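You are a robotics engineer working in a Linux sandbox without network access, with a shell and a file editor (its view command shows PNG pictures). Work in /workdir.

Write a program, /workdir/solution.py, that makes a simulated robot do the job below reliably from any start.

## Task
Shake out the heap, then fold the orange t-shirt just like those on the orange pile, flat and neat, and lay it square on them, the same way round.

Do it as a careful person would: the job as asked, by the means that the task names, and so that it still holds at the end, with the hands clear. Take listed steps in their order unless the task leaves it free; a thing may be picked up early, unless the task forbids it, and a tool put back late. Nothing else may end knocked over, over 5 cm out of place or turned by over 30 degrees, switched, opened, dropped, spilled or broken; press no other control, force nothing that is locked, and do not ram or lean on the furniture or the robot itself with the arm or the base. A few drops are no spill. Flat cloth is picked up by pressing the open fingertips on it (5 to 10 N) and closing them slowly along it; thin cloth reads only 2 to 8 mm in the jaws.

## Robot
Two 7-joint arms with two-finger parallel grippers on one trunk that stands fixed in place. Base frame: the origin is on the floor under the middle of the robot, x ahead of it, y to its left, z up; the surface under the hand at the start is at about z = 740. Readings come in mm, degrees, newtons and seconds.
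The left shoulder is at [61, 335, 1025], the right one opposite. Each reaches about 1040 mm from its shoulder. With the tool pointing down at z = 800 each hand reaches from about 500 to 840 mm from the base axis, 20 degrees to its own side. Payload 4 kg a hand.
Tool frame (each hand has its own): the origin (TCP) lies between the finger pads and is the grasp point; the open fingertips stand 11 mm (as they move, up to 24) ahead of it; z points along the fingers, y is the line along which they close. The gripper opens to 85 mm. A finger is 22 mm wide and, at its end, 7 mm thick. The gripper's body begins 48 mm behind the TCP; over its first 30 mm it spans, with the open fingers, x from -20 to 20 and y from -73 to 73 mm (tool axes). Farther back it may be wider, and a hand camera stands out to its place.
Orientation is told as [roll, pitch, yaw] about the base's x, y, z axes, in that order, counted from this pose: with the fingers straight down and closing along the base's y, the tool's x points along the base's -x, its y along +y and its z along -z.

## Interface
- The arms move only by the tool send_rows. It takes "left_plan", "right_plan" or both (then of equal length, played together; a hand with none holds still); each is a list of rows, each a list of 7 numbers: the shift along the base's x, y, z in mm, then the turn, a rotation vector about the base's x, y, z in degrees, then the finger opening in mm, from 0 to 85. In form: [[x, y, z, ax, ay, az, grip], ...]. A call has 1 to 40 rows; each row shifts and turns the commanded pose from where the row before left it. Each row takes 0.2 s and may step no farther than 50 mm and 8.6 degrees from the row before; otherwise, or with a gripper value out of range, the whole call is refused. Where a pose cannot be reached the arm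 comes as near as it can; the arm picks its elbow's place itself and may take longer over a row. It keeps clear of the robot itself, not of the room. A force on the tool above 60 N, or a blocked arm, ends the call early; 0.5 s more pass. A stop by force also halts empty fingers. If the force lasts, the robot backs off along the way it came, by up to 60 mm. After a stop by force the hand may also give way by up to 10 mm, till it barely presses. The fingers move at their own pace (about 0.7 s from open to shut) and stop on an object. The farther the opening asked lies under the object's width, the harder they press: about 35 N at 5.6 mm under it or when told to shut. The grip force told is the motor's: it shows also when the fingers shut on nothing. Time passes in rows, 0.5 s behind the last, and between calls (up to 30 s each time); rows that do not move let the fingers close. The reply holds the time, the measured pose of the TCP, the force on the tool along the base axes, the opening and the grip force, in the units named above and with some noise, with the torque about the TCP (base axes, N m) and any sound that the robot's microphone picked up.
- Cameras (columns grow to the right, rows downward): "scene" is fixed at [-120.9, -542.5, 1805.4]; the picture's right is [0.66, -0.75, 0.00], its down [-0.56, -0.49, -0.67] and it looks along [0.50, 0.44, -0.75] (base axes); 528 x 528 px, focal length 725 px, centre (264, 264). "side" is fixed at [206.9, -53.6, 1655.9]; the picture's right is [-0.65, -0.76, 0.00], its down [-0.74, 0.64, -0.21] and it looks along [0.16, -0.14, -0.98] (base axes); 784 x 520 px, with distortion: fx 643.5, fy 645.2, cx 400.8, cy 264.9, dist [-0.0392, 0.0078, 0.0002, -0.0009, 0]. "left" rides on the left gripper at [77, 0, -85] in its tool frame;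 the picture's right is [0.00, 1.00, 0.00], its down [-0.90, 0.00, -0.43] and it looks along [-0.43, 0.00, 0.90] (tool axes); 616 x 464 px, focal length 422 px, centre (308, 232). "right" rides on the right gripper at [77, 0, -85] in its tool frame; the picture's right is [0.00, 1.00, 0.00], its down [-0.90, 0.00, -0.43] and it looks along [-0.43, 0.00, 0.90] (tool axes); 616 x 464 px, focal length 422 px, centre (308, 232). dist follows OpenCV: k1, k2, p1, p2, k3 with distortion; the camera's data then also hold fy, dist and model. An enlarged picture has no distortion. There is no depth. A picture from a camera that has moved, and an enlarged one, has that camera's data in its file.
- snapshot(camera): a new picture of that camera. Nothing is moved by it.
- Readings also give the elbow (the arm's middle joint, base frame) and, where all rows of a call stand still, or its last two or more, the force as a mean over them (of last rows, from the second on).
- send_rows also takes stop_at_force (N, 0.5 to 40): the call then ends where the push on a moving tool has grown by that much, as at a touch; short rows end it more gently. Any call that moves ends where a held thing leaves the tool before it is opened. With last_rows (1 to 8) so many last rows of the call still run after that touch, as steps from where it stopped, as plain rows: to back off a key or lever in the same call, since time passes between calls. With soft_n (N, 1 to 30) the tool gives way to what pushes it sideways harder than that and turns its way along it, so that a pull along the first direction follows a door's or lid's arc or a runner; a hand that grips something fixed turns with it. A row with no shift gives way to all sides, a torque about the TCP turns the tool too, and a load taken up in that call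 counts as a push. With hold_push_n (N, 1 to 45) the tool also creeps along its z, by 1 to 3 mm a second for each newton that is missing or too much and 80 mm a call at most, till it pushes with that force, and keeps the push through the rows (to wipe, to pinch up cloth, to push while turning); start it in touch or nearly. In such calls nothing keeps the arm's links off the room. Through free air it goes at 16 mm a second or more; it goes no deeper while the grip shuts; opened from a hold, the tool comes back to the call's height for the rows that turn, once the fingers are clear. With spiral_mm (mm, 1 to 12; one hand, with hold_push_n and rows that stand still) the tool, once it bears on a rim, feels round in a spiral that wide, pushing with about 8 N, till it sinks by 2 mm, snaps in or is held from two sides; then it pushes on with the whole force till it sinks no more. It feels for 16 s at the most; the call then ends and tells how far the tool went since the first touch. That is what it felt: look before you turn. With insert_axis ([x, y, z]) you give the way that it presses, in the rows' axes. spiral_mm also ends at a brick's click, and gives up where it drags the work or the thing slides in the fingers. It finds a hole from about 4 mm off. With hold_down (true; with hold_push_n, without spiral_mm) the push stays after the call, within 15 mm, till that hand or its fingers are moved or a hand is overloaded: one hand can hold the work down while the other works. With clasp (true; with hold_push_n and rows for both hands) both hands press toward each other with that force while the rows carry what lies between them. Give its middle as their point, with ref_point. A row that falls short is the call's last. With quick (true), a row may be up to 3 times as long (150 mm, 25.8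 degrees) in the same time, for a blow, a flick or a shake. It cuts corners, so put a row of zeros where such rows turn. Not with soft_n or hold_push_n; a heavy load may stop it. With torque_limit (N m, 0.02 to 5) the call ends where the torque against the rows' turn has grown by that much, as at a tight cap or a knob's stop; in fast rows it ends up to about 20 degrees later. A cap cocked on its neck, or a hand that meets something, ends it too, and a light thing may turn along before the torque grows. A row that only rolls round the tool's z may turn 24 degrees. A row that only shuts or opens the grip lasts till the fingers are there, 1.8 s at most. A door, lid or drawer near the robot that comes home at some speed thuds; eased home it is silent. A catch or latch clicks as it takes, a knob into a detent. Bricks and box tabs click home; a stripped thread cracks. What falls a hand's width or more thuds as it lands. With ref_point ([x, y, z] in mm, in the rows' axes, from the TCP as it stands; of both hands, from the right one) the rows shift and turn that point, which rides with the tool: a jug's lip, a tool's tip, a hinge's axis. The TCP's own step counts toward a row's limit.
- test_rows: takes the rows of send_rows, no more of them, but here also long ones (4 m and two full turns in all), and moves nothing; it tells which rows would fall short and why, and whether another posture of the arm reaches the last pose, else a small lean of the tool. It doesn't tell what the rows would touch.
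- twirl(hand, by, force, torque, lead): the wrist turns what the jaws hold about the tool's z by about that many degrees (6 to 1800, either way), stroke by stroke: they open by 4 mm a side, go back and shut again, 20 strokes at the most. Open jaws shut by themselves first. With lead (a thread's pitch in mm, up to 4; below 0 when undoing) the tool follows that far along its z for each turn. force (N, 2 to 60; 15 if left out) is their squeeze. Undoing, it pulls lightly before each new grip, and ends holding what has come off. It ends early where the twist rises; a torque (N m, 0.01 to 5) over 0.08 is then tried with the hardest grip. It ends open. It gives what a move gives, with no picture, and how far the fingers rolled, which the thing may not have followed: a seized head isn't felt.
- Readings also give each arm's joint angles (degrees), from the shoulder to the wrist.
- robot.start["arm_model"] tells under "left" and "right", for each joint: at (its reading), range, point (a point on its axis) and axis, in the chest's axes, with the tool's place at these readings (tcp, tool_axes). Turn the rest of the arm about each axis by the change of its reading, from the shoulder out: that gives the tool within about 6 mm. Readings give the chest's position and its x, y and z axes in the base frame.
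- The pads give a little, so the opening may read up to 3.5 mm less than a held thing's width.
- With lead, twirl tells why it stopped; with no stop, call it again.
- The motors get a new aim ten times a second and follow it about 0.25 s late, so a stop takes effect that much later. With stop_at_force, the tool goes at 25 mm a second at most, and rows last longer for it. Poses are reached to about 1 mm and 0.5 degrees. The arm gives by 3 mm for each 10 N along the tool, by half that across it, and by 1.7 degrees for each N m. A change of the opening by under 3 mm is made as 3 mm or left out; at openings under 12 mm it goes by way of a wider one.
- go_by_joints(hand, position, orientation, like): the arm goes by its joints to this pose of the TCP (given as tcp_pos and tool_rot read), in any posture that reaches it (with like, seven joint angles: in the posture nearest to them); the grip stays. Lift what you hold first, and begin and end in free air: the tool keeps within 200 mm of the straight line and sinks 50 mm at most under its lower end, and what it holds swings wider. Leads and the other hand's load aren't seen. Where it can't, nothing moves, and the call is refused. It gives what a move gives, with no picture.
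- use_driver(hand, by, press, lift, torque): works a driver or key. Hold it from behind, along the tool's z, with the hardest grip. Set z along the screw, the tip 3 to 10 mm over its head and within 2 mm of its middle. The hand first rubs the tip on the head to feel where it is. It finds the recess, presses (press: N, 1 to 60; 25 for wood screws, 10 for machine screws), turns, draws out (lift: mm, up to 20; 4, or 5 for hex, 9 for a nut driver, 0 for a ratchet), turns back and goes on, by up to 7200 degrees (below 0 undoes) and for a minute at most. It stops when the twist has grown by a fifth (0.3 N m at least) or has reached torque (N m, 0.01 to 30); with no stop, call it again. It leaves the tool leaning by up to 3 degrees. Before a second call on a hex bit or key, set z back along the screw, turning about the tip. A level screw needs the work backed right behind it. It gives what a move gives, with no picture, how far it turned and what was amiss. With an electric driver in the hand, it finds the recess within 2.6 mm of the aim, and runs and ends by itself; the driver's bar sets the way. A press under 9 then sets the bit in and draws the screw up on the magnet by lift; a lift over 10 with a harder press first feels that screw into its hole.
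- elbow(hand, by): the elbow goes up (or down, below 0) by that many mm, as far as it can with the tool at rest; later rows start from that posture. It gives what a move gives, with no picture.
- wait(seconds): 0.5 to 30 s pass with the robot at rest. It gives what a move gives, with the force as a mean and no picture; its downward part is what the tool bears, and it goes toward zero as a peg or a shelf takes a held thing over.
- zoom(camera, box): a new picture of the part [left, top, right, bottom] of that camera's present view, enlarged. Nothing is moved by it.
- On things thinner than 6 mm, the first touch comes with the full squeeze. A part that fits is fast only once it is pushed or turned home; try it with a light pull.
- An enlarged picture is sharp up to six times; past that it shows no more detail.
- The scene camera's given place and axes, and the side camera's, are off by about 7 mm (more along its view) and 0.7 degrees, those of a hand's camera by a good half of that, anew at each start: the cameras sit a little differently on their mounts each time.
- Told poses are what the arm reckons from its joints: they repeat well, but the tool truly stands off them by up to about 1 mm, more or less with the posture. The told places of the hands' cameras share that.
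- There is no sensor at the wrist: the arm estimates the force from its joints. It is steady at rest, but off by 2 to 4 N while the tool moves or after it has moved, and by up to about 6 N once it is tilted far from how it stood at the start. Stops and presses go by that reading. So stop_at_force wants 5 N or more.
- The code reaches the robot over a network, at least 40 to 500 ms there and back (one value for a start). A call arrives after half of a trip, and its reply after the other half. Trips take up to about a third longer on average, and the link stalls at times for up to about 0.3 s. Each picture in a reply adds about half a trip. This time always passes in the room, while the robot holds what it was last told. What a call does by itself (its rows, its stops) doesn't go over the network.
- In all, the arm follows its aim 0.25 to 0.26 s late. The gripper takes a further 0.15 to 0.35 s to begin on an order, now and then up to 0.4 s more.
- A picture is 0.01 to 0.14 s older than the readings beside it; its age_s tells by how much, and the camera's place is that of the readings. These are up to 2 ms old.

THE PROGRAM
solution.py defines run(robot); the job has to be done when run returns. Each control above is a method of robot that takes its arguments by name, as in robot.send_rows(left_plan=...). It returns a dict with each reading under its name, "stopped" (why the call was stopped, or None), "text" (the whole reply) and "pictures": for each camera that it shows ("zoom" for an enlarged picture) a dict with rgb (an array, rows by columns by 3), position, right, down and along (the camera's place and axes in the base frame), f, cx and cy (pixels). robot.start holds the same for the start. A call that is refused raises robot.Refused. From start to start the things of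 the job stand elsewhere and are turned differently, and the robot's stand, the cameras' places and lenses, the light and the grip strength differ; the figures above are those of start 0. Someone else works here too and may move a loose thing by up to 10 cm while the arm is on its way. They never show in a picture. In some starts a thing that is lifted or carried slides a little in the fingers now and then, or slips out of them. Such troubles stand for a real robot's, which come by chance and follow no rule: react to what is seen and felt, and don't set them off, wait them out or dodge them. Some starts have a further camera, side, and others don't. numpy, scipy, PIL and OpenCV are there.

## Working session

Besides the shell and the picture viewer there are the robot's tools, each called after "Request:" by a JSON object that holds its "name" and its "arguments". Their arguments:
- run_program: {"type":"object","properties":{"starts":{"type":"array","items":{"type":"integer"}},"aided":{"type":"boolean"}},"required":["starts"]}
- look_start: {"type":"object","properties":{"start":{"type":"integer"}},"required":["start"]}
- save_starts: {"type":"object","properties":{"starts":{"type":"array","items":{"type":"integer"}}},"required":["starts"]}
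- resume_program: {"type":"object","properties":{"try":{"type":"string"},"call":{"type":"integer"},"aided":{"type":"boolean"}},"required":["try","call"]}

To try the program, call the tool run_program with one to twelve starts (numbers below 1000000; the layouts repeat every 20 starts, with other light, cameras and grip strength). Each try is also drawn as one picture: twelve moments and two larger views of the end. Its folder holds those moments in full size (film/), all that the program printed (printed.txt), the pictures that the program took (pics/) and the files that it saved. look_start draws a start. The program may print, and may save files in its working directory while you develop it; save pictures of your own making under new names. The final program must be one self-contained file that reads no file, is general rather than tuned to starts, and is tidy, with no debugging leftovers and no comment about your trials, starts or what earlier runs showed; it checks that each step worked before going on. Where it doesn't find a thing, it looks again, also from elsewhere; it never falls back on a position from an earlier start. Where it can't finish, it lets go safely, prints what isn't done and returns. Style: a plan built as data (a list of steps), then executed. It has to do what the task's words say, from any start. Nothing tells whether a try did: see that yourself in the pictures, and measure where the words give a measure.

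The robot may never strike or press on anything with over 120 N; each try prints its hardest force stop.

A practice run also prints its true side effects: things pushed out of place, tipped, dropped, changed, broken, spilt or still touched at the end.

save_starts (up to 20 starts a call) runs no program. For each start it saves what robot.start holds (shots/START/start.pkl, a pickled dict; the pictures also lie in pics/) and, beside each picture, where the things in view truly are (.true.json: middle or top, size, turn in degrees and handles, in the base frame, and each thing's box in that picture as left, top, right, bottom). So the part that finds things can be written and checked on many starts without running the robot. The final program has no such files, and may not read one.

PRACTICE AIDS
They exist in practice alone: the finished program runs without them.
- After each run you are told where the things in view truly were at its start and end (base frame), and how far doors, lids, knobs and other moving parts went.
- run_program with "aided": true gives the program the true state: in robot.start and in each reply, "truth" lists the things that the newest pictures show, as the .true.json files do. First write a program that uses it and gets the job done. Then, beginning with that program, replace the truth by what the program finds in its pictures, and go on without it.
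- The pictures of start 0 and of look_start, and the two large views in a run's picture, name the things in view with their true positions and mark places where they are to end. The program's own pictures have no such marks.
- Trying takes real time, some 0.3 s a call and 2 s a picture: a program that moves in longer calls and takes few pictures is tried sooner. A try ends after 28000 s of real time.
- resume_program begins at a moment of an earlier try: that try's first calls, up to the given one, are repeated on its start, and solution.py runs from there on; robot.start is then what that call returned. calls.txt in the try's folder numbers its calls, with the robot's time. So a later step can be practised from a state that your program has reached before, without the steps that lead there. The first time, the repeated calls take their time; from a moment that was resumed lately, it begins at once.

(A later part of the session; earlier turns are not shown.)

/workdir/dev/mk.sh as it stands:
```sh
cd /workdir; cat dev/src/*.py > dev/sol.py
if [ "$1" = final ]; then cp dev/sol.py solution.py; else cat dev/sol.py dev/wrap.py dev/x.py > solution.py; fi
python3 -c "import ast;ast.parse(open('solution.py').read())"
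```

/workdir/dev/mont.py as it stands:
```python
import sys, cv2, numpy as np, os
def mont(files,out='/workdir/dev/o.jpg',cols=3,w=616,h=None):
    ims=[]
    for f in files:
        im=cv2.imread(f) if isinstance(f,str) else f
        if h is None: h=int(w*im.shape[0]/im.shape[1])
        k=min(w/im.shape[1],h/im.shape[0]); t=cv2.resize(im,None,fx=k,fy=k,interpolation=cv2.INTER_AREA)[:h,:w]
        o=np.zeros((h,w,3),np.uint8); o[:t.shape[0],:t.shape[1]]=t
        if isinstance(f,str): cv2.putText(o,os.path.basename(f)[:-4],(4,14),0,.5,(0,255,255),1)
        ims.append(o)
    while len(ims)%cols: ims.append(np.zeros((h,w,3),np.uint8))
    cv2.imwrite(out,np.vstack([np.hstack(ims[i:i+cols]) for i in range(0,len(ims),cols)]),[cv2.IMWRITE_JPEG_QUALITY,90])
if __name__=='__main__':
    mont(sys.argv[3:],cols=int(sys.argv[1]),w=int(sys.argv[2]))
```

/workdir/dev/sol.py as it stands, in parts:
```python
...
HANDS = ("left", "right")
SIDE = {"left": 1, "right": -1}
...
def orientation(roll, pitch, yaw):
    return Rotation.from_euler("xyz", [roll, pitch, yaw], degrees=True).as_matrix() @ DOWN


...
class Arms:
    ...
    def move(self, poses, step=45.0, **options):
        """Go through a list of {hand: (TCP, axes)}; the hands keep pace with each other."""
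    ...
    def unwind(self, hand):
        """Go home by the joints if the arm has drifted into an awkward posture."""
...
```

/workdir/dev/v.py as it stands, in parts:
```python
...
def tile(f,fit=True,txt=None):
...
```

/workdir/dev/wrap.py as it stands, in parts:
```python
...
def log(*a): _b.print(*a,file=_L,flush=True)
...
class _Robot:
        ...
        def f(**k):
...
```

Request:
{"name": "run_program", "arguments": {"starts": [0,1,2,3,4,7,8,9,11,14,15,18], "aided": true}}

```text
start 0: the program ran to its end; ended at 636 s after 265 calls; force stops 6, the hardest at 97 N; side effects: none; picture: runs/018_start0/film.png
truly, at the start (base frame, mm): orange t-shirt middle [418.0, -88.0, 775.0], its own corners (two of the hem, then the upper outer ends) [[499.0, -92.0, 742.0], [423.0, -111.0, 741.0], [401.0, 10.0, 741.0], [479.0, -161.0, 743.0]], the middle of its top edge [327.0, -35.0, 741.0], 17% lying open; folded orange t-shirt middle [473.0, -492.0, 771.0], turned -75.0 degrees; folded orange t-shirt middle [483.0, -479.0, 750.0], turned -77.0 degrees
truly, at the end (base frame, mm): orange t-shirt middle [631.0, -60.0, 748.0], its own corners (two of the hem, then the upper outer ends) [[468.0, -239.0, 742.0], [529.0, 91.0, 741.0], [713.0, 201.0, 757.0], [712.0, -317.0, 751.0]], the middle of its top edge [639.0, -47.0, 746.0], 56% lying open; folded orange t-shirt middle [473.0, -492.0, 771.0], turned -75.0 degrees; folded orange t-shirt middle [483.0, -479.0, 750.0], turned -77.0 degrees
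truly, parts that move: door lever turns from 0 (shut) to 40 (open) degrees: -0 at the start, -0 to -0 on the way, -0 at the end
t 636.1

start 1: the program ran to its end; ended at 672 s after 290 calls; force stops 1, the hardest at 60 N; side effects: none; picture: runs/018_start1/film.png
truly, at the start (base frame, mm): orange t-shirt middle [417.0, -16.0, 777.0], its own corners (two of the hem, then the upper outer ends) [[405.0, 52.0, 742.0], [435.0, 8.0, 742.0], [427.0, -127.0, 741.0], [354.0, -2.0, 745.0]], the middle of its top edge [410.0, -50.0, 797.0], 16% lying open; folded orange t-shirt middle [404.0, -440.0, 771.0], turned -77.0 degrees; folded orange t-shirt middle [415.0, -427.0, 750.0], turned -80.0 degrees
truly, at the end (base frame, mm): orange t-shirt middle [631.0, -27.0, 748.0], its own corners (two of the hem, then the upper outer ends) [[450.0, 145.0, 743.0], [493.0, -195.0, 741.0], [722.0, -287.0, 741.0], [711.0, 231.0, 747.0]], the middle of its top edge [634.0, -33.0, 746.0], 58% lying open; folded orange t-shirt middle [404.0, -440.0, 771.0], turned -77.0 degrees; folded orange t-shirt middle [415.0, -427.0, 750.0], turned -80.0 degrees; yellow plug middle [439.0, -849.0, 745.0], turned -90.0 degrees
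t 671.7

start 2: the program ran to its end; ended at 659 s after 270 calls; force stops 3, the hardest at 60 N; side effects: none; picture: runs/018_start2/film.png
truly, at the start (base frame, mm): orange t-shirt middle [436.0, -118.0, 775.0], its own corners (two of the hem, then the upper outer ends) [[355.0, -113.0, 742.0], [431.0, -95.0, 741.0], [453.0, -216.0, 741.0], [375.0, -45.0, 743.0]], the middle of its top edge [527.0, -171.0, 741.0], 17% lying open; folded orange t-shirt middle [376.0, -553.0, 771.0], turned -82.0 degrees; folded orange t-shirt middle [388.0, -542.0, 750.0], turned -85.0 degrees
truly, at the end (base frame, mm): orange t-shirt middle [493.0, -95.0, 763.0], its own corners (two of the hem, then the upper outer ends) [[294.0, -74.0, 743.0], [584.0, -142.0, 742.0], [660.0, -77.0, 741.0], [312.0, -131.0, 758.0]], the middle of its top edge [544.0, -144.0, 756.0], 26% lying open; folded orange t-shirt middle [376.0, -553.0, 771.0], turned -82.0 degrees; folded orange t-shirt middle [388.0, -542.0, 750.0], turned -85.0 degrees
t 658.8

start 3: the program ran to its end; ended at 744 s after 299 calls; force stops 0; side effects: none; picture: runs/018_start3/film.png
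truly, at the start (base frame, mm): orange t-shirt middle [417.0, -116.0, 777.0], its own corners (two of the hem, then the upper outer ends) [[405.0, -48.0, 742.0], [435.0, -92.0, 742.0], [427.0, -227.0, 741.0], [354.0, -102.0, 745.0]], the middle of its top edge [410.0, -150.0, 797.0], 16% lying open; folded orange t-shirt middle [425.0, -543.0, 771.0], turned -69.0 degrees; folded orange t-shirt middle [433.0, -531.0, 750.0], turned -72.0 degrees
truly, at the end (base frame, mm): orange t-shirt middle [643.0, -104.0, 747.0], its own corners (two of the hem, then the upper outer ends) [[693.0, -329.0, 781.0], [531.0, -207.0, 757.0], [660.0, 157.0, 744.0], [439.0, -183.0, 741.0]], the middle of its top edge [568.0, 68.0, 742.0], 55% lying open; folded orange t-shirt middle [425.0, -543.0, 771.0], turned -69.0 degrees; folded orange t-shirt middle [433.0, -531.0, 750.0], turned -72.0 degrees
t 744.0

start 4: the program ran to its end; ended at 619 s after 280 calls; force stops 3, the hardest at 60 N; side effects: none; picture: runs/018_start4/film.png
truly, at the start (base frame, mm): orange t-shirt middle [436.0, -18.0, 775.0], its own corners (two of the hem, then the upper outer ends) [[355.0, -13.0, 742.0], [431.0, 5.0, 741.0], [453.0, -116.0, 741.0], [375.0, 55.0, 743.0]], the middle of its top edge [527.0, -71.0, 741.0], 17% lying open; folded orange t-shirt middle [513.0, -468.0, 771.0], turned -85.0 degrees; folded orange t-shirt middle [525.0, -460.0, 750.0], turned -87.0 degrees
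truly, at the end (base frame, mm): orange t-shirt middle [631.0, -18.0, 749.0], its own corners (two of the hem, then the upper outer ends) [[515.0, -48.0, 754.0], [706.0, -312.0, 761.0], [434.0, -115.0, 747.0], [733.0, 237.0, 765.0]], the middle of its top edge [562.0, 125.0, 749.0], 53% lying open; folded orange t-shirt middle [513.0, -468.0, 771.0], turned -85.0 degrees; folded orange t-shirt middle [525.0, -460.0, 750.0], turned -87.0 degrees; yellow plug middle [439.0, -849.0, 745.0], turned -90.0 degrees
t 618.7

start 7: the program ran to its end; ended at 635 s after 262 calls; force stops 0; side effects: none; picture: runs/018_start7/film.png
truly, at the start (base frame, mm): orange t-shirt middle [437.0, -40.0, 777.0], its own corners (two of the hem, then the upper outer ends) [[449.0, -108.0, 742.0], [419.0, -63.0, 742.0], [427.0, 71.0, 741.0], [500.0, -54.0, 745.0]], the middle of its top edge [444.0, -6.0, 797.0], 17% lying open; folded orange t-shirt middle [518.0, -438.0, 771.0], turned -102.0 degrees; folded orange t-shirt middle [528.0, -441.0, 750.0], turned -105.0 degrees
truly, at the end (base frame, mm): orange t-shirt middle [692.0, -10.0, 758.0], its own corners (two of the hem, then the upper outer ends) [[589.0, 133.0, 746.0], [742.0, 202.0, 745.0], [696.0, -52.0, 797.0], [557.0, -14.0, 747.0]], the middle of its top edge [740.0, -225.0, 742.0], 33% lying open; folded orange t-shirt middle [518.0, -438.0, 771.0], turned -102.0 degrees; folded orange t-shirt middle [528.0, -441.0, 750.0], turned -105.0 degrees; yellow plug middle [439.0, -849.0, 745.0], turned -90.0 degrees
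truly, parts that move: door lever turns from 0 (shut) to 40 (open) degrees: -0 at the start, -0 to -0 on the way, -0 at the end
t 635.3

start 8: the program ran to its end; ended at 623 s after 251 calls; force stops 7, the hardest at 78 N; side effects: none; picture: runs/018_start8/film.png
truly, at the start (base frame, mm): orange t-shirt middle [417.0, -16.0, 777.0], its own corners (two of the hem, then the upper outer ends) [[405.0, 52.0, 742.0], [435.0, 8.0, 742.0], [427.0, -127.0, 741.0], [354.0, -2.0, 745.0]], the middle of its top edge [410.0, -50.0, 797.0], 16% lying open; folded orange t-shirt middle [466.0, -461.0, 771.0], turned -88.0 degrees; folded orange t-shirt middle [475.0, -456.0, 750.0], turned -91.0 degrees
truly, at the end (base frame, mm): orange t-shirt middle [545.0, 10.0, 760.0], its own corners (two of the hem, then the upper outer ends) [[431.0, -3.0, 745.0], [397.0, 19.0, 742.0], [694.0, -204.0, 751.0], [546.0, 154.0, 741.0]], the middle of its top edge [510.0, -26.0, 778.0], 31% lying open; folded orange t-shirt middle [466.0, -461.0, 771.0], turned -88.0 degrees; folded orange t-shirt middle [475.0, -456.0, 750.0], turned -91.0 degrees; yellow plug middle [439.0, -849.0, 745.0], turned -90.0 degrees
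t 622.7

start 9: the program ran to its end; ended at 697 s after 272 calls; force stops 0; side effects: none; picture: runs/018_start9/film.png
truly, at the start (base frame, mm): orange t-shirt middle [437.0, -140.0, 777.0], its own corners (two of the hem, then the upper outer ends) [[449.0, -208.0, 742.0], [419.0, -163.0, 742.0], [427.0, -29.0, 741.0], [500.0, -154.0, 745.0]], the middle of its top edge [444.0, -106.0, 797.0], 17% lying open; folded orange t-shirt middle [441.0, -547.0, 771.0], turned -96.0 degrees; folded orange t-shirt middle [450.0, -549.0, 750.0], turned -98.0 degrees
truly, at the end (base frame, mm): orange t-shirt middle [615.0, -115.0, 749.0], its own corners (two of the hem, then the upper outer ends) [[513.0, -173.0, 756.0], [722.0, -380.0, 753.0], [496.0, -226.0, 741.0], [727.0, 135.0, 766.0]], the middle of its top edge [522.0, 33.0, 745.0], 54% lying open; folded orange t-shirt middle [441.0, -547.0, 771.0], turned -96.0 degrees; folded orange t-shirt middle [450.0, -549.0, 750.0], turned -98.0 degrees
t 697.2

start 11: the program ran to its end; ended at 652 s after 288 calls; force stops 0; side effects: none; picture: runs/018_start11/film.png
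truly, at the start (base frame, mm): orange t-shirt middle [418.0, -38.0, 775.0], its own corners (two of the hem, then the upper outer ends) [[499.0, -43.0, 742.0], [423.0, -61.0, 741.0], [401.0, 60.0, 741.0], [479.0, -111.0, 743.0]], the middle of its top edge [327.0, 15.0, 741.0], 17% lying open; folded orange t-shirt middle [498.0, -453.0, 771.0], turned -76.0 degrees; folded orange t-shirt middle [508.0, -440.0, 750.0], turned -78.0 degrees
truly, at the end (base frame, mm): orange t-shirt middle [668.0, -55.0, 752.0], its own corners (two of the hem, then the upper outer ends) [[725.0, 253.0, 754.0], [578.0, 4.0, 747.0], [626.0, -196.0, 741.0], [505.0, -30.0, 746.0]], the middle of its top edge [679.0, -249.0, 749.0], 38% lying open; folded orange t-shirt middle [498.0, -453.0, 771.0], turned -76.0 degrees; folded orange t-shirt middle [508.0, -440.0, 750.0], turned -78.0 degrees; yellow plug middle [439.0, -849.0, 745.0], turned -90.0 degrees
t 651.7

start 14: the program ran to its end; ended at 784 s after 287 calls; force stops 1, the hardest at 60 N; side effects: none; picture: runs/018_start14/film.png
truly, at the start (base frame, mm): orange t-shirt middle [417.0, -116.0, 777.0], its own corners (two of the hem, then the upper outer ends) [[405.0, -48.0, 742.0], [435.0, -92.0, 742.0], [427.0, -227.0, 741.0], [354.0, -102.0, 745.0]], the middle of its top edge [410.0, -150.0, 797.0], 16% lying open; folded orange t-shirt middle [425.0, -556.0, 771.0], turned -90.0 degrees; folded orange t-shirt middle [433.0, -553.0, 750.0], turned -92.0 degrees
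truly, at the end (base frame, mm): orange t-shirt middle [641.0, -123.0, 747.0], its own corners (two of the hem, then the upper outer ends) [[709.0, -394.0, 750.0], [526.0, -147.0, 757.0], [736.0, 126.0, 778.0], [445.0, -255.0, 751.0]], the middle of its top edge [534.0, 13.0, 742.0], 57% lying open; folded orange t-shirt middle [425.0, -556.0, 771.0], turned -90.0 degrees; folded orange t-shirt middle [433.0, -553.0, 750.0], turned -92.0 degrees
truly, parts that move: door lever turns from 0 (shut) to 40 (open) degrees: -0 at the start, -0 to -0 on the way, -0 at the end
t 784.0

start 15: the program ran to its end; ended at 600 s after 225 calls; force stops 0; side effects: none; picture: runs/018_start15/film.png
truly, at the start (base frame, mm): orange t-shirt middle [417.0, -116.0, 777.0], its own corners (two of the hem, then the upper outer ends) [[405.0, -48.0, 742.0], [435.0, -92.0, 742.0], [427.0, -227.0, 741.0], [354.0, -102.0, 745.0]], the middle of its top edge [410.0, -150.0, 797.0], 16% lying open; folded orange t-shirt middle [490.0, -550.0, 771.0], turned -88.0 degrees; folded orange t-shirt middle [499.0, -545.0, 750.0], turned -90.0 degrees
truly, at the end (base frame, mm): orange t-shirt middle [549.0, -105.0, 746.0], its own corners (two of the hem, then the upper outer ends) [[784.0, -294.0, 748.0], [523.0, -315.0, 742.0], [353.0, -77.0, 741.0], [726.0, 77.0, 752.0]], the middle of its top edge [477.0, 81.0, 742.0], 82% lying open; folded orange t-shirt middle [490.0, -550.0, 771.0], turned -88.0 degrees; folded orange t-shirt middle [499.0, -545.0, 750.0], turned -90.0 degrees
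truly, parts that move: door lever turns from 0 (shut) to 40 (open) degrees: -0 at the start, -0 to -0 on the way, -0 at the end
t 599.7

start 18: the program ran to its end; ended at 652 s after 280 calls; force stops 3, the hardest at 60 N; side effects: none; picture: runs/018_start18/film.png
truly, at the start (base frame, mm): orange t-shirt middle [418.0, -138.0, 775.0], its own corners (two of the hem, then the upper outer ends) [[499.0, -143.0, 742.0], [423.0, -161.0, 741.0], [401.0, -40.0, 741.0], [479.0, -211.0, 743.0]], the middle of its top edge [327.0, -85.0, 741.0], 17% lying open; folded orange t-shirt middle [367.0, -577.0, 771.0], turned -88.0 degrees; folded orange t-shirt middle [376.0, -572.0, 750.0], turned -91.0 degrees
truly, at the end (base frame, mm): orange t-shirt middle [650.0, -125.0, 747.0], its own corners (two of the hem, then the upper outer ends) [[711.0, 175.0, 742.0], [517.0, -82.0, 756.0], [724.0, -384.0, 744.0], [452.0, -40.0, 742.0]], the middle of its top edge [567.0, -284.0, 744.0], 56% lying open; folded orange t-shirt middle [367.0, -577.0, 771.0], turned -88.0 degrees; folded orange t-shirt middle [376.0, -572.0, 750.0], turned -91.0 degrees
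truly, parts that move: door lever turns from 0 (shut) to 40 (open) degrees: -0 at the start, -0 to -0 on the way, -0 at the end
t 652.3
```

```bash
cd /workdir; cat > dev/sum.sh <<'E'
for d in $(ls -d /workdir/runs/$1_start* | sort -t t -k3 -V); do echo -n "${d##*start}: "; grep '>>>\|VARIANT\|Error' $d/log.txt | sed 's/>>> t=[0-9]* real=[0-9]* call=//; s/shake out: the shoulders do not lie free yet/s/; s/: done/+/; s/Not done.*/ND/' | cut -c1-110 | tr '\n' ';' ; echo; done
E
cat > dev/g.py <<'E'
# grid: python3 dev/g.py RUN starts cols [regex]
import sys; A=sys.argv[1:]; sys.argv=['']
exec(open('/workdir/dev/v.py').read().split("if __name__")[0])
T=[]; cols=int(A[2])
for s in A[1].split(','):
    t=[tile(f) for f in sorted(glob.glob(f'runs/{A[0]}_start{s}/L*.pkl')) if re.search(A[3] if len(A)>3 else 'shake|lay|recover|fold|lies',f.split('/')[-1])]
    n=-(-max(len(t),1)//cols)*cols
    T+=(t+[np.zeros((640,640,3),'u1')]*cols)[:n]
mont(T,cols=cols,w=min(640,1980//cols))
E
bash dev/sum.sh 018; python3 dev/g.py 018 0,1,2,3,4,7 11
```

```text
0: VARIANT 0;25 survey+;41 s;69 s;97 shake out+;103   while recovering: stopped in row 4 (right hand): the force on the tool passed its limit at 60 N (the rea;113 lay flat: stopped in row 6 (right hand): the force on the tool passed its limit at 60 N (the readings are ;141 s;165 shake out+;171   while recovering: stopped in row 3 (left hand): the force on the tool passed its limit at 71 N (the read;172   while recovering: stopped in row 3 (left hand): the force on the tool passed its limit at 63 N (the read;173   while recovering: stopped in row 5 (left hand): the force on the tool passed its limit at 97 N (the read;173 lay flat: stopped in row 7 (left hand): the force on the tool passed its limit at 70 N (the readings are f;186 lay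 flat: the fingers shut on nothing;214 s;239 s;265 s;265 ND;
1: VARIANT 1;25 survey+;41 s;66 s;92 shake out+;108 lay flat: stopped in row 6 (left hand): the force on the tool passed its limit at 60 N (the readings are f;134 s;161 s;184 s;212 s;237 s;265 s;290 s;290 ND;
2: VARIANT 1;25 survey+;41 s;67 s;94 shake out+;109 lay flat: stopped in row 6 (right hand): the force on the tool passed its limit at 60 N (the readings are ;137 s;163 shake out+;179 lay flat: stopped in row 7 (right hand): the force on the tool passed its limit at 60 N (the readings are ;205 s;229 s;255 shake out+;270 lay flat: stopped in row 7 (right hand): the force on the tool passed its limit at 60 N (the readings are ;270 ND;
3: VARIANT 0;25 survey+;41 s;67 s;92 s;119 s;144 s;168 s;194 s;222 s;246 s;270 s;299 s;299 ND;
4: VARIANT 1;25 survey+;41 s;67 s;93 shake out+;99   while recovering: stopped in row 4 (right hand): the force on the tool passed its limit at 60 N (the read;109 lay flat: stopped in row 6 (right hand): the force on the tool passed its limit at 60 N (the readings are ;134 s;159 shake out+;174 lay flat: stopped in row 6 (right hand): the force on the tool passed its limit at 60 N (the readings are ;200 s;226 s;251 s;280 s;280 ND;
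7: VARIANT 0;25 survey+;40 s;56 s;71 s;87 s;114 s;139 s;166 s;190 s;215 s;239 s;262 s;262 ND;
8: VARIANT 1;20 survey+;35 s;61 s;88 shake out+;94   while recovering: stopped in row 4 (left hand): the force on the tool passed its limit at 72 N (the readi;95   while recovering: stopped in row 3 (left hand): the force on the tool passed its limit at 71 N (the readi;96   while recovering: stopped in row 3 (left hand): the force on the tool passed its limit at 78 N (the readi;96 lay flat: stopped in row 6 (left hand): the force on the tool passed its limit at 60 N (the readings are fr;112 lay flat: stopped in row 6 (left hand): the force on the tool passed its limit at 60 N (the readings are f;141 s;165 shake out+;171   while recovering: stopped in row 5 (right hand): the force on the tool passed its limit at 60 N (the rea;181 lay flat: stopped in row 6 (right hand): the force on the tool passed its limit at 60 N (the readings are ;205 s;233 s;251 shake out: the shirt slipped out of the fingers;251 ND;
9: VARIANT 1;20 survey+;36 s;51 s;78 s;102 s;126 s;149 s;175 s;198 s;222 s;246 s;272 s;272 ND;
11: VARIANT 1;25 survey+;40 s;67 s;92 s;116 s;141 s;167 s;192 s;217 s;240 s;264 s;288 s;288 ND;
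14: VARIANT 0;25 survey+;41 s;64 s;90 s;117 shake out+;132 lay flat: stopped in row 7 (right hand): the force on the tool passed its limit at 60 N (the readings are ;161 s;185 s;210 s;235 s;260 s;287 shake out+;287 ND;
15: VARIANT 1;25 survey+;41 s;65 s;92 s;119 s;145 s;170 s;180 shake out: a hand fell short of its aim;192 shake out: the fingers shut on nothing;204 shake out: the fingers shut on nothing;217 shake out: the fingers shut on nothing;225 shake out: stopped in row 21 (right hand): the arm was blocked (hand on something outside);225 ND;
18: VARIANT 1;25 survey+;40 s;65 s;89 s;116 shake out+;131 lay flat: stopped in row 7 (right hand): the force on the tool passed its limit at 60 N (the readings are ;155 s;185 s;210 shake out+;216   while recovering: stopped in row 4 (right hand): the force on the tool passed its limit at 60 N (the rea;227 lay flat: stopped in row 7 (right hand): the force on the tool passed its limit at 60 N (the readings are ;252 s;280 s;280 ND;
```

View /workdir/dev/o.jpg

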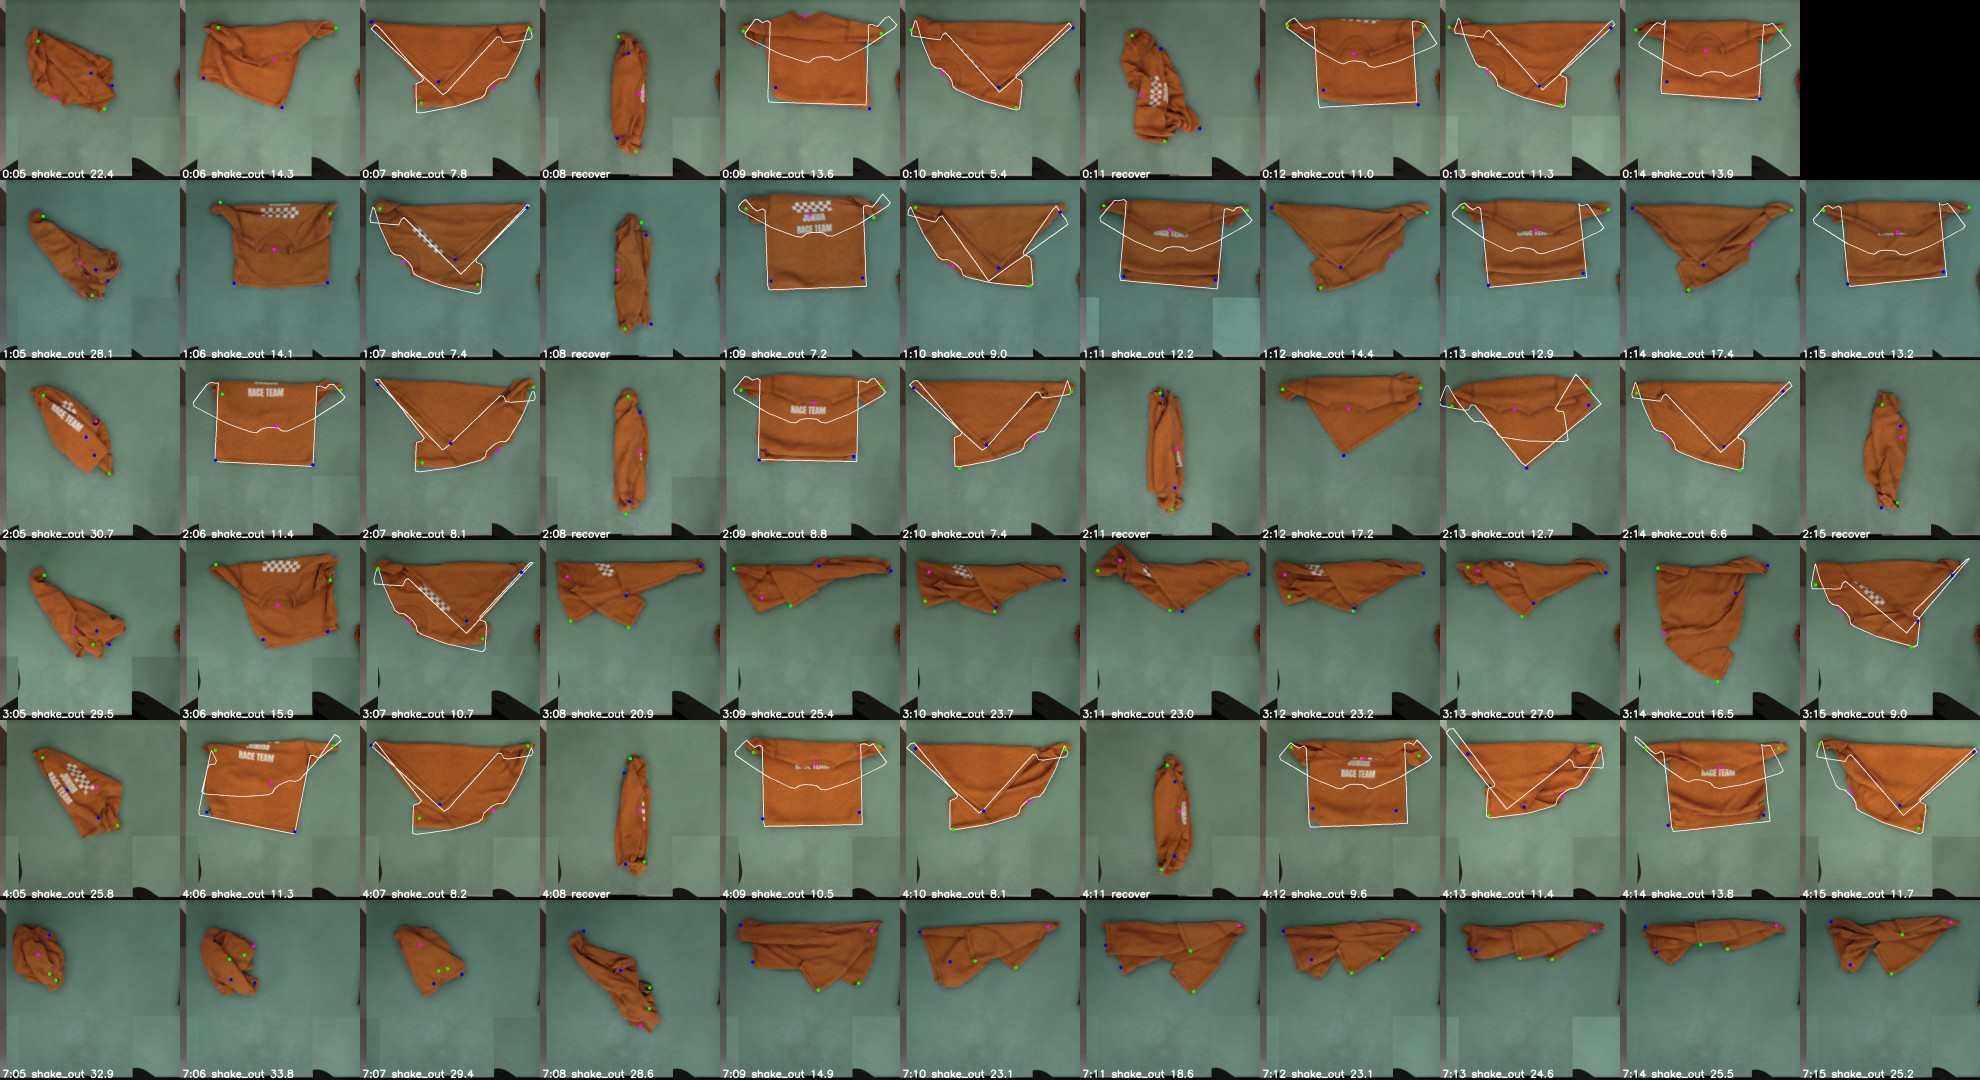

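```bash
cd /workdir; for s in 0 1 8; do grep -B3 -A3 -m1 "STOP" runs/018_start$s/log.txt | grep -v TRUTH| cut -c1-420; echo; done; grep -A6 "^#169" runs/018_start0/log.txt | cut -c1-420; grep -A22 "^#17[6]" runs/018_start15/log.txt | grep -v TRUTH | cut -c1-330 | head -8;  grep -B3 -A1 "STOP" runs/018_start15/log.txt | cut -c1-400
```

```text
#99  pinch<lay_flat t=230.1 r=875  | l [460 -74 767] [  0   0 131] F[0.7, 2.7, 3.3] w30.3 j[ 35  54 -20  79  21  51 -12] | r [ 654 -298  765] [  0   0 131] F[0.1, 1.0, -0.1] w29.9 j[  0  55  -6  72   6  53 -56] 
#100  pinch<lay_flat t=238.1 r=928  | l [460 -73 767] [  0   0 131] F[0.9, 2.3, 7.1] w2.7 j[ 35  54 -20  79  21  50 -12] | r [ 655 -297  766] [  0   0 131] F[-0.2, -0.4, 6.3] w3.1 j[  0  55  -6  72   6  52 -56] 
#101  travel<lay_flat t=242.6 r=957  | l [ 338   21 1262] [   7    6 -180] F[0.4, 2.9, 0.0] w2.4 j[ 35  12 -18  54   4 105 -51] | r [ 630   10 1245] [-20  26 174] F[-2.2, -4.2, -19.5] w3.1 j[ 22  30 -20  39  12  79 -36] 
#102  shake<lay_flat t=245.6 r=975 STOP stopped in row 6 (right hand): the force on the tool passed its limit at 60 N (the reading | l [ 337   68 1263] [   8    6 -180] F[-1.0, 1.0, 1.0] w2.4 j[ 28   6 -16  61   0 104 -44] | r [ 628   38 1245] [-20  24 172] F[-3.6, 0.7, -6.9] w3.1 j[ 27  34 -17  31  12  84 -40] 
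#103  travel<put_down<recover t=247.1 r=983 STOP stopped in row 4 (right hand): the force on the tool passed its limit at 60 N (the reading | l [ 339  -36 1263] [   8    6 -180] F[0.9, 0.8, 0.8] w2.4 j[ 42  19 -20  45   8 107 -57] | r [ 628  -56 1244] [-13  27 174] F[-0.4, 0.0, -4.4] w3.1 j[ 20  27 -16  43  13  82 -34] 
>>> t=247 real=983 call=103   while recovering: stopped in row 4 (right hand): the force on the tool passed its limit at 60 N (the readings are from after the stop)
#104  travel<put_down<recover t=250.6 r=1002  | l [341 -54 823] [  0   0 180] F[-0.3, 1.2, 1.6] w2.4 j[ 44  39 -16  98  14  45 -66] | r [638 -67 823] [  0   0 178] F[-0.7, 2.3, 1.3] w2.7 j[ 19  57 -13  58  12  67 -33] 

#94  pinch<lay_flat t=212.7 r=811  | l [670 225 767] [   0    0 -134] F[-1.9, -0.6, 2.4] w29.6 j[  3  59 -14  65  14  58 -64] | r [460  13 766] [   0    0 -134] F[-0.8, -1.2, 1.6] w30.0 j[ 24  52 -29  88  31  48 -19] 
#95  pinch<lay_flat t=224.6 r=903  | l [671 224 767] [   0    0 -134] F[-2.0, -1.9, 6.6] w3.6 j[  3  59 -14  65  14  57 -64] | r [461  12 766] [   0    0 -134] F[-2.0, -2.0, 8.0] w3.6 j[ 24  52 -29  88  31  48 -19] 
#96  travel<lay_flat t=228.8 r=952  | l [ 629   82 1246] [  13   27 -177] F[-6.2, 3.5, -17.4] w3.6 j[ 10  26 -29  45  17  81 -32] | r [ 338   71 1262] [-10   7 180] F[0.0, -1.7, -1.8] w3.1 j[ 41  22 -30  42  14 106 -62] 
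#97  shake<lay_flat t=231.4 r=976 STOP stopped in row 6 (left hand): the force on the tool passed its limit at 60 N (the readings | l [ 625  101 1246] [  10   26 -179] F[-5.1, 0.0, -3.1] w3.6 j[  9  26 -29  45  18  83 -29] | r [ 337   99 1263] [-11   6 180] F[1.9, 0.0, -0.4] w3.1 j[ 45  26 -31  36  16 108 -64] 
#98  travel<put_down<recover t=235.2 r=1014  | l [639  -8 823] [  0   0 179] F[-0.3, -0.5, 0.6] w3.6 j[ 24  63 -20  45  18  74 -37] | r [343  -2 822] [   0    0 -180] F[-1.4, -0.2, 0.1] w3.1 j[ 34  36 -23 106  21  42 -68] 
#99  set_grip<let_go<put_down<recover t=236.9 r=1025  | l [639  -8 822] [  0   0 179] F[-0.6, -0.3, -0.3] w49.6 j[ 24  63 -20  45  18  74 -37] | r [343  -2 822] [   0    0 -180] F[-1.1, 0.0, 0.1] w50.4 j[ 34  36 -23 106  21  42 -68] 
#100  let_go<put_down<recover t=238.7 r=1029  | l [638  -8 947] [  0   0 179] F[-0.2, -0.3, -1.2] w49.6 j[ 25  59 -20  31  16  92 -34] | r [342  -3 948] [   0    0 -180] F[0.2, -0.1, -2.3] w50.4 j[ 29  25 -29  97  14  62 -62] 

#90  pinch<lay_flat t=220.1 r=837  | l [666 219 766] [   0    0 -133] F[1.4, 0.4, 1.9] w29.9 j[  4  59 -15  66  15  57 -66] | r [460   1 766] [   0    0 -133] F[-0.7, -0.7, 2.5] w29.9 j[ 24  51 -26  90  28  46 -15] 
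#91  pinch<lay_flat t=223.4 r=857  | l [668 218 767] [   0    0 -133] F[0.9, -1.2, 6.2] w3.6 j[  3  59 -15  66  15  57 -66] | r [460   2 766] [   0    0 -133] F[-2.3, -1.0, 8.4] w3.2 j[ 25  51 -25  90  28  46 -15] 
#92  travel<lay_flat t=227.7 r=884  | l [ 630   83 1245] [  14   28 -176] F[-3.4, 3.3, -19.4] w3.2 j[  9  25 -29  48  17  79 -32] | r [ 337   71 1263] [-10   6 179] F[-1.6, -0.9, -1.2] w2.7 j[ 44  22 -24  41  11 107 -61] 
#93  shake<lay_flat t=230.7 r=905 STOP stopped in row 6 (left hand): the force on the tool passed its limit at 60 N (the readings | l [ 626  112 1265] [  14   27 -176] F[0.1, 0.7, -0.7] w3.2 j[  4  25 -32  45  16  82 -28] | r [ 335  102 1265] [-10   7 180] F[-3.1, -0.7, 2.9] w2.7 j[ 48  27 -25  33  15 110 -63] 
#94  travel<put_down<recover t=232.0 r=914 STOP stopped in row 4 (left hand): the force on the tool passed its limit at 72 N (the readings | l [ 627   88 1266] [  24   26 -171] F[0.2, 2.3, -1.1] w3.2 j[  0  24 -35  50   9  75 -31] | r [ 338   40 1264] [ -8   6 180] F[-2.5, -0.3, 0.7] w2.7 j[ 40  19 -25  45  10 107 -59] 
>>> t=232 real=914 call=94   while recovering: stopped in row 4 (left hand): the force on the tool passed its limit at 72 N (the readings are from after the stop)
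#95  travel<put_down<recover t=233.2 r=923 STOP stopped in row 3 (left hand): the force on the tool passed its limit at 71 N (the readings | l [ 627   77 1269] [  28   26 -168] F[3.2, 3.0, 0.2] w3.2 j[ -1  23 -35  52   6  72 -33] | r [ 338    3 1268] [  -8    6 -180] F[-0.8, -0.3, -1.3] w2.7 j[ 34  15 -25  50   8 106 -55] 

#169  travel<lay_flat t=406.8 r=1562  | l [ 639   26 1246] [  18   29 -175] F[-2.9, 7.5, -17.9] w3.1 j[ 12  29 -35  45  22  76 -38] | r [ 328   14 1262] [ -8   6 179] F[-0.9, 0.5, -1.7] w3.1 j[ 31  16 -34  51  11 106 -60] 
#170  shake<lay_flat t=409.8 r=1579 STOP stopped in row 7 (left hand): the force on the tool passed its limit at 70 N (the readings | l [ 632   38 1275] [  24   26 -169] F[-2.7, 5.5, -0.7] w3.1 j[  8  28 -38  42  19  79 -40] | r [ 329  -24 1261] [ -8   6 180] F[1.5, -1.3, 0.4] w3.1 j[ 24  11 -32  57   6 104 -54] 
#171  travel<put_down<recover t=411.1 r=1586 STOP stopped in row 3 (left hand): the force on the tool passed its limit at 71 N (the readings | l [ 630   21 1282] [  32   25 -165] F[0.0, 5.5, -1.8] w3.1 j[  5  27 -42  46  16  73 -44] | r [ 331  -76 1275] [ -7   6 179] F[0.0, -0.7, -1.2] w3.1 j[ 18   7 -30  58   4 106 -47] 
>>> t=411 real=1586 call=171   while recovering: stopped in row 3 (left hand): the force on the tool passed its limit at 71 N (the readings are from after the stop)
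#172  travel<put_down<recover t=412.4 r=1595 STOP stopped in row 3 (left hand): the force on the tool passed its limit at 63 N (the readings | l [ 612   -5 1304] [  37   23 -164] F[1.5, 6.3, 1.3] w3.1 j[  3  26 -45  47  12  70 -44] | r [ 334 -105 1280] [ -6   8 179] F[-0.8, -1.2, -1.1] w3.1 j[ 14   4 -28  60   2 107 -42] 
>>> t=412 real=1595 call=172   while recovering: stopped in row 3 (left hand): the force on the tool passed its limit at 63 N (the readings are from after the stop)
#173  travel<put_down<recover t=414.0 r=1604 STOP stopped in row 5 (left hand): the force on the tool passed its limit at 97 N (the readings | l [ 622    8 1302] [  33   28 -162] F[1.7, 2.0, 1.1] w3.1 j[  7  24 -40  47  18  70 -47] | r [ 345 -106 1257] [ -5   6 180] F[1.9, 4.0, -2.8] w3.1 j[ 15   5 -27  63   3 104 -41] 
#176  look_down<look_down<look<recover t=461.3 r=1577  | l [ 456  -73 1272] [   0   25 -180] F[0.7, 0.3, 0.4] w85.2 j[ 53  31 -13  27  31 107 -50] 
#178  set_grip<look_down<look_down<look<recover t=464.9 r=1579  | l [ 456  -75 1271] [   0   25 -180] F[0.1, 0.7, 1.0] w0.0 j[ 53  32 -13  27  31 107 -50] 
#180  travel<look<recover t=468.6 r=1582  | l [ 429  135 1043] [  0   0 130] F[2.1, 0.3, -0.5] w85.2 j[  7  18 -28  88   8  76  14] 
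>>> t=469 real=1582 call=180 shake out: a hand fell short of its aim
#181  travel<pinch<spread_from<shake_out t=474.5 r=1586  | l [339 -15 785] [  0   0 148] F[1.0, 0.3, 0.2] w40.0 j[ 38  41 -20 105  22  37 -39] | r [ 769 -281  786] [ -1   3 147] F[-14.9, 1.4, 3.3] w40.0 j[  8  68  13  38 -12  71 -32] 
#182  pinch<spread_from<shake_out t=475.8 r=1590  | l [340 -16 786] [  0   0 148] F[0.8, 1.9, 0.1] w40.0 j[ 38  41 -20 106  22  37 -39] | r [ 770 -280  787] [ -2   4 147] F[-3.1, 0.4, 0.6] w40.0 j[  8  68  13  39 -12  70 -32] 
#183  pinch<spread_from<shake_out t=480.9 r=1613  | l [340 -16 767] [  0   0 148] F[0.5, 0.9, 6.2] w0.0 j[ 39  43 -18 106  22  35 -40] | r [ 771 -281  768] [ -2   4 147] F[-10.5, 0.2, 8.0] w1.9 j[  8  69  14  41 -12  67 -33] 
#184  set_grip<let_go<pinch<spread_from<shake_out t=483.5 r=1625  | l [340 -16 768] [  0   0 148] F[1.2, 0.6, -0.4] w30.1 j[ 39  43 -18 106  22  35 -39] | r [ 771 -280  769] [ -2   4 147] F[-2.0, 0.0, -0.6] w29.4 j[  8  68  14  41 -12  67 -33] 
TRUTH 14 recover call=216 {'centre': [549.0, -105.0, 746.0], 'own_corners': [[784.0, -294.0, 748.0], [523.0, -315.0, 742.0], [353.0, -77.0, 741.0], [726.0, 77.0, 752.0]], 'neck': [477.0, 81.0, 742.0], 'lies_open': 0.82, 'top_z': 766.0, 'corners': [[322.0, 1.0, 741.0], [464.0, -314.0, 752.0], [784.0, -294.0, 748.0], [740.0, 77.0, 758.0]]}
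#217  travel<look<recover t=574.4 r=1748  | l [ 430  135 1042] [  0   0 130] F[1.2, 0.4, 0.9] w85.2 j[  6  18 -29  88   9  76  14] 
>>> t=574 real=1748 call=217 shake out: the fingers shut on nothing
#218  travel<pinch<spread_from<shake_out t=580.7 r=1755 STOP stopped in row 21 (right hand): the arm was blocked (hand on something outside); the comma | l [333 -36 786] [  0   0 150] F[0.4, -1.5, -1.3] w40.0 j[ 40  42 -20 103  22  39 -43] | r [ 772 -281  825] [ -6   4 146] F[-2.5, -2.6, -2.7] w40.3 j[  9  63  20  43 -22  70 -28] 
#219  travel<go_home<put_down<recover t=586.6 r=1761  | l [ 401  500 1022] [  0   0 110] F[1.3, 0.4, 0.0] w85.2 j[-37  12 -13  97   3  71  94] | r [ 401 -495 1028] [   1   -1 -108] F[-0.6, -1.0, -3.3] w84.9 j[-21  10   6  99   0  70  98] 
```

```bash
cd /workdir; python3 dev/g.py 018 8,9,11,14,15,18 11
```

```text
(no output)
```

View /workdir/dev/o.jpg

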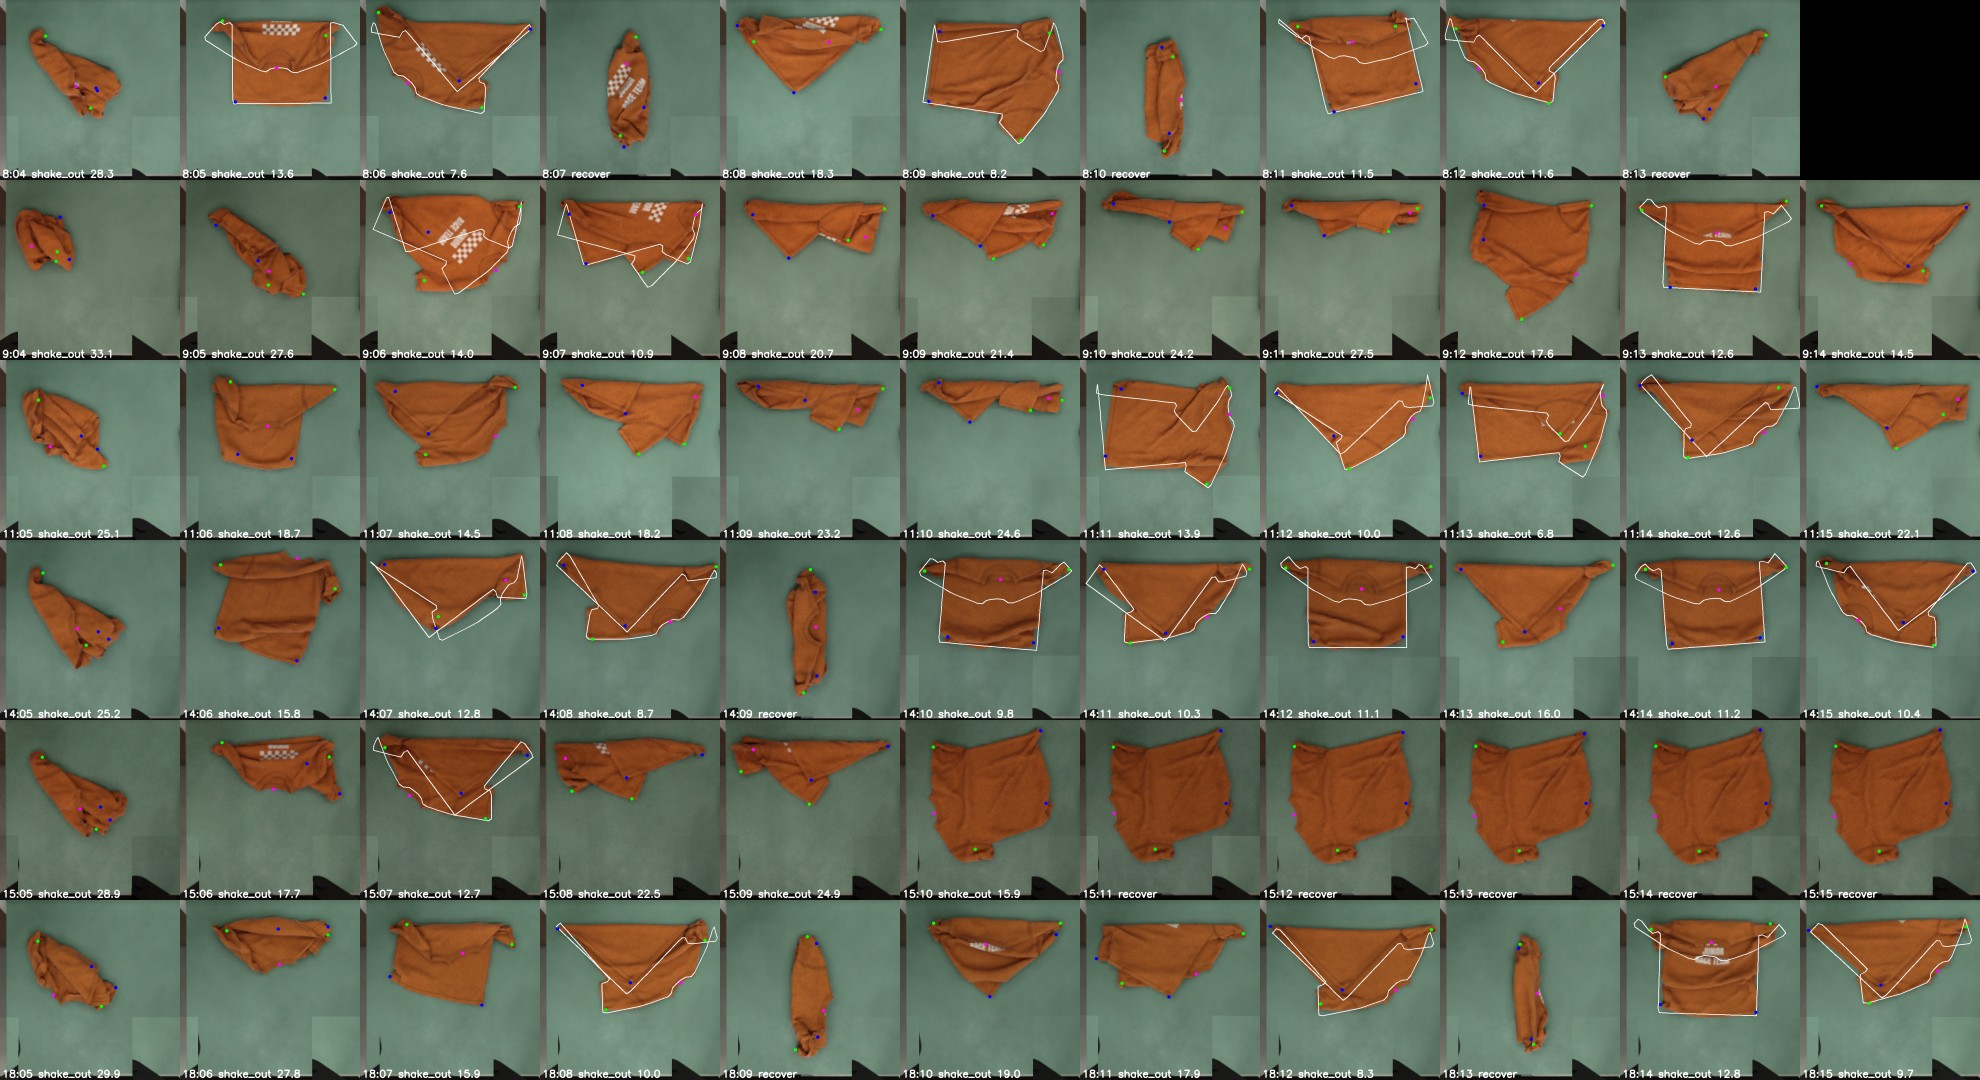

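```bash
cd /workdir; cat dev/e4.py | head -40; grep -n -i "shelf" dev/*.py | head; cat > dev/x.py <<'E'
def _run(R):
    A=Arms(R)
    for h in HANDS: A.unwind(h)
    import pickle
    out=[]
    for h,p,ax in (('left',(380,250,1150),(0,-75,0)),('left',(330,250,1330),(0,-80,0)),('left',(330,50,1330),(0,-80,0)),('right',(330,-400,1330),(0,-80,0)),('right',(380,-400,1150),(0,-75,0))):
        s=SIDE[h]
        axes=Rotation.from_euler('y',ax[1],degrees=True).as_matrix()@orientation(0,0,180)
        A.move([{h:(np.array([380,s*400,1100.]),orientation(0,0,s*170))},{h:(np.array(p,float),axes)}])
        P=R.snapshot(camera=h)['pictures'][h]; out.append(P); cv2.imwrite(f's{len(out)}.jpg',P['rgb'][:,:,::-1])
        if len(out)==3: A.move([{h:(np.array([380,s*400,1100.]),orientation(0,0,s*170))}])
    pickle.dump(out,open('shelf.pkl','wb'))
E
bash dev/mk.sh
```

```text
def run(robot):
    b=Bot3(robot); b.yc=yc=0
    A,B=np.array([608.,208]),np.array([424.,-2]); D=np.linalg.norm(A-B); f=ang(A-B)-90
    b.off=dict(left=90,right=-90)
    b.pinch(dict(left=(A,90+f),right=(B,-90+f)),w=30)
    D=282
    b.carry([b.pair((A+B)/2,f,D,830),b.pair([480,60],-60,D,1100),b.pair([490,100],-90,D,1250)])
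    b.shake(SG,1)
    b.snap('scene','hang'); b.snap('side','hang'); log(b.truth)
    b.carry([b.pair([490,330],-90,D,1240),b.pair([490,220],-90,D,1160),b.pair([490,50],-90,D,1000),b.pair([490,-130],-90,D,810),b.pair([490,-200],-90,D,750)],tag='lay')
    b.release(SG)
    b.home()
    b.look('flat')
dev/sol.py:338:    """The least outward lean that suits reach and wrist, and keeps under the wall shelf."""
```

Request:
{"name": "run_program", "arguments": {"starts": [8,3], "aided": true}}

```text
start 8: the program ran to its end; ended at 37 s after 13 calls; force stops 0; side effects: none; picture: runs/019_start8/film.png
truly, at the start (base frame, mm): orange t-shirt middle [417.0, -16.0, 777.0], its own corners (two of the hem, then the upper outer ends) [[405.0, 52.0, 742.0], [435.0, 8.0, 742.0], [427.0, -127.0, 741.0], [354.0, -2.0, 745.0]], the middle of its top edge [410.0, -50.0, 797.0], 16% lying open; folded orange t-shirt middle [466.0, -461.0, 771.0], turned -88.0 degrees; folded orange t-shirt middle [475.0, -456.0, 750.0], turned -91.0 degrees
truly, at the end (base frame, mm): orange t-shirt middle [417.0, -16.0, 777.0], its own corners (two of the hem, then the upper outer ends) [[405.0, 52.0, 742.0], [435.0, 8.0, 742.0], [427.0, -127.0, 741.0], [354.0, -2.0, 745.0]], the middle of its top edge [410.0, -50.0, 797.0], 16% lying open; folded orange t-shirt middle [466.0, -461.0, 771.0], turned -88.0 degrees; folded orange t-shirt middle [475.0, -456.0, 750.0], turned -91.0 degrees
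t 36.9

start 3: the program ran to its end; ended at 47 s after 13 calls; force stops 0; side effects: none; picture: runs/019_start3/film.png
truly, at the start (base frame, mm): orange t-shirt middle [417.0, -116.0, 777.0], its own corners (two of the hem, then the upper outer ends) [[405.0, -48.0, 742.0], [435.0, -92.0, 742.0], [427.0, -227.0, 741.0], [354.0, -102.0, 745.0]], the middle of its top edge [410.0, -150.0, 797.0], 16% lying open; folded orange t-shirt middle [425.0, -543.0, 771.0], turned -69.0 degrees; folded orange t-shirt middle [433.0, -531.0, 750.0], turned -72.0 degrees
truly, at the end (base frame, mm): orange t-shirt middle [417.0, -116.0, 777.0], its own corners (two of the hem, then the upper outer ends) [[405.0, -48.0, 742.0], [435.0, -92.0, 742.0], [427.0, -227.0, 741.0], [354.0, -102.0, 745.0]], the middle of its top edge [410.0, -150.0, 797.0], 16% lying open; folded orange t-shirt middle [425.0, -543.0, 771.0], turned -69.0 degrees; folded orange t-shirt middle [433.0, -531.0, 750.0], turned -72.0 degrees
t 46.9
```

```bash
cd /workdir; python3 dev/mont.py 5 400 runs/019_start8/s?.jpg runs/019_start3/s?.jpg; tail -3 runs/019_start8/log.txt | cut -c1-300
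```

```text
#9   t=27.0 r=11  | l [ 380  398 1100] [  0   0 170] F[-0.7, 0.9, 1.2] w85.2 j[-1  2 12 95  0 84 23] 
#10   t=31.5 r=12  | r [ 331 -400 1330] [  0  80 180] F[0.2, -2.1, -1.1] w85.2 j[-10 -49  17 122 -33  35  44] 
#12   t=36.9 r=14  | r [ 380 -401 1148] [   2   69 -178] F[-0.8, -0.8, 0.5] w85.2 j[  2 -39  24 145 -54  12  75] ['right hand out of reach, approached as far as the arm can: row 21 (row 21: joint 4 at its end (1 is at the shoulder); short by 3.0 mm and 6.0 degrees)']
```

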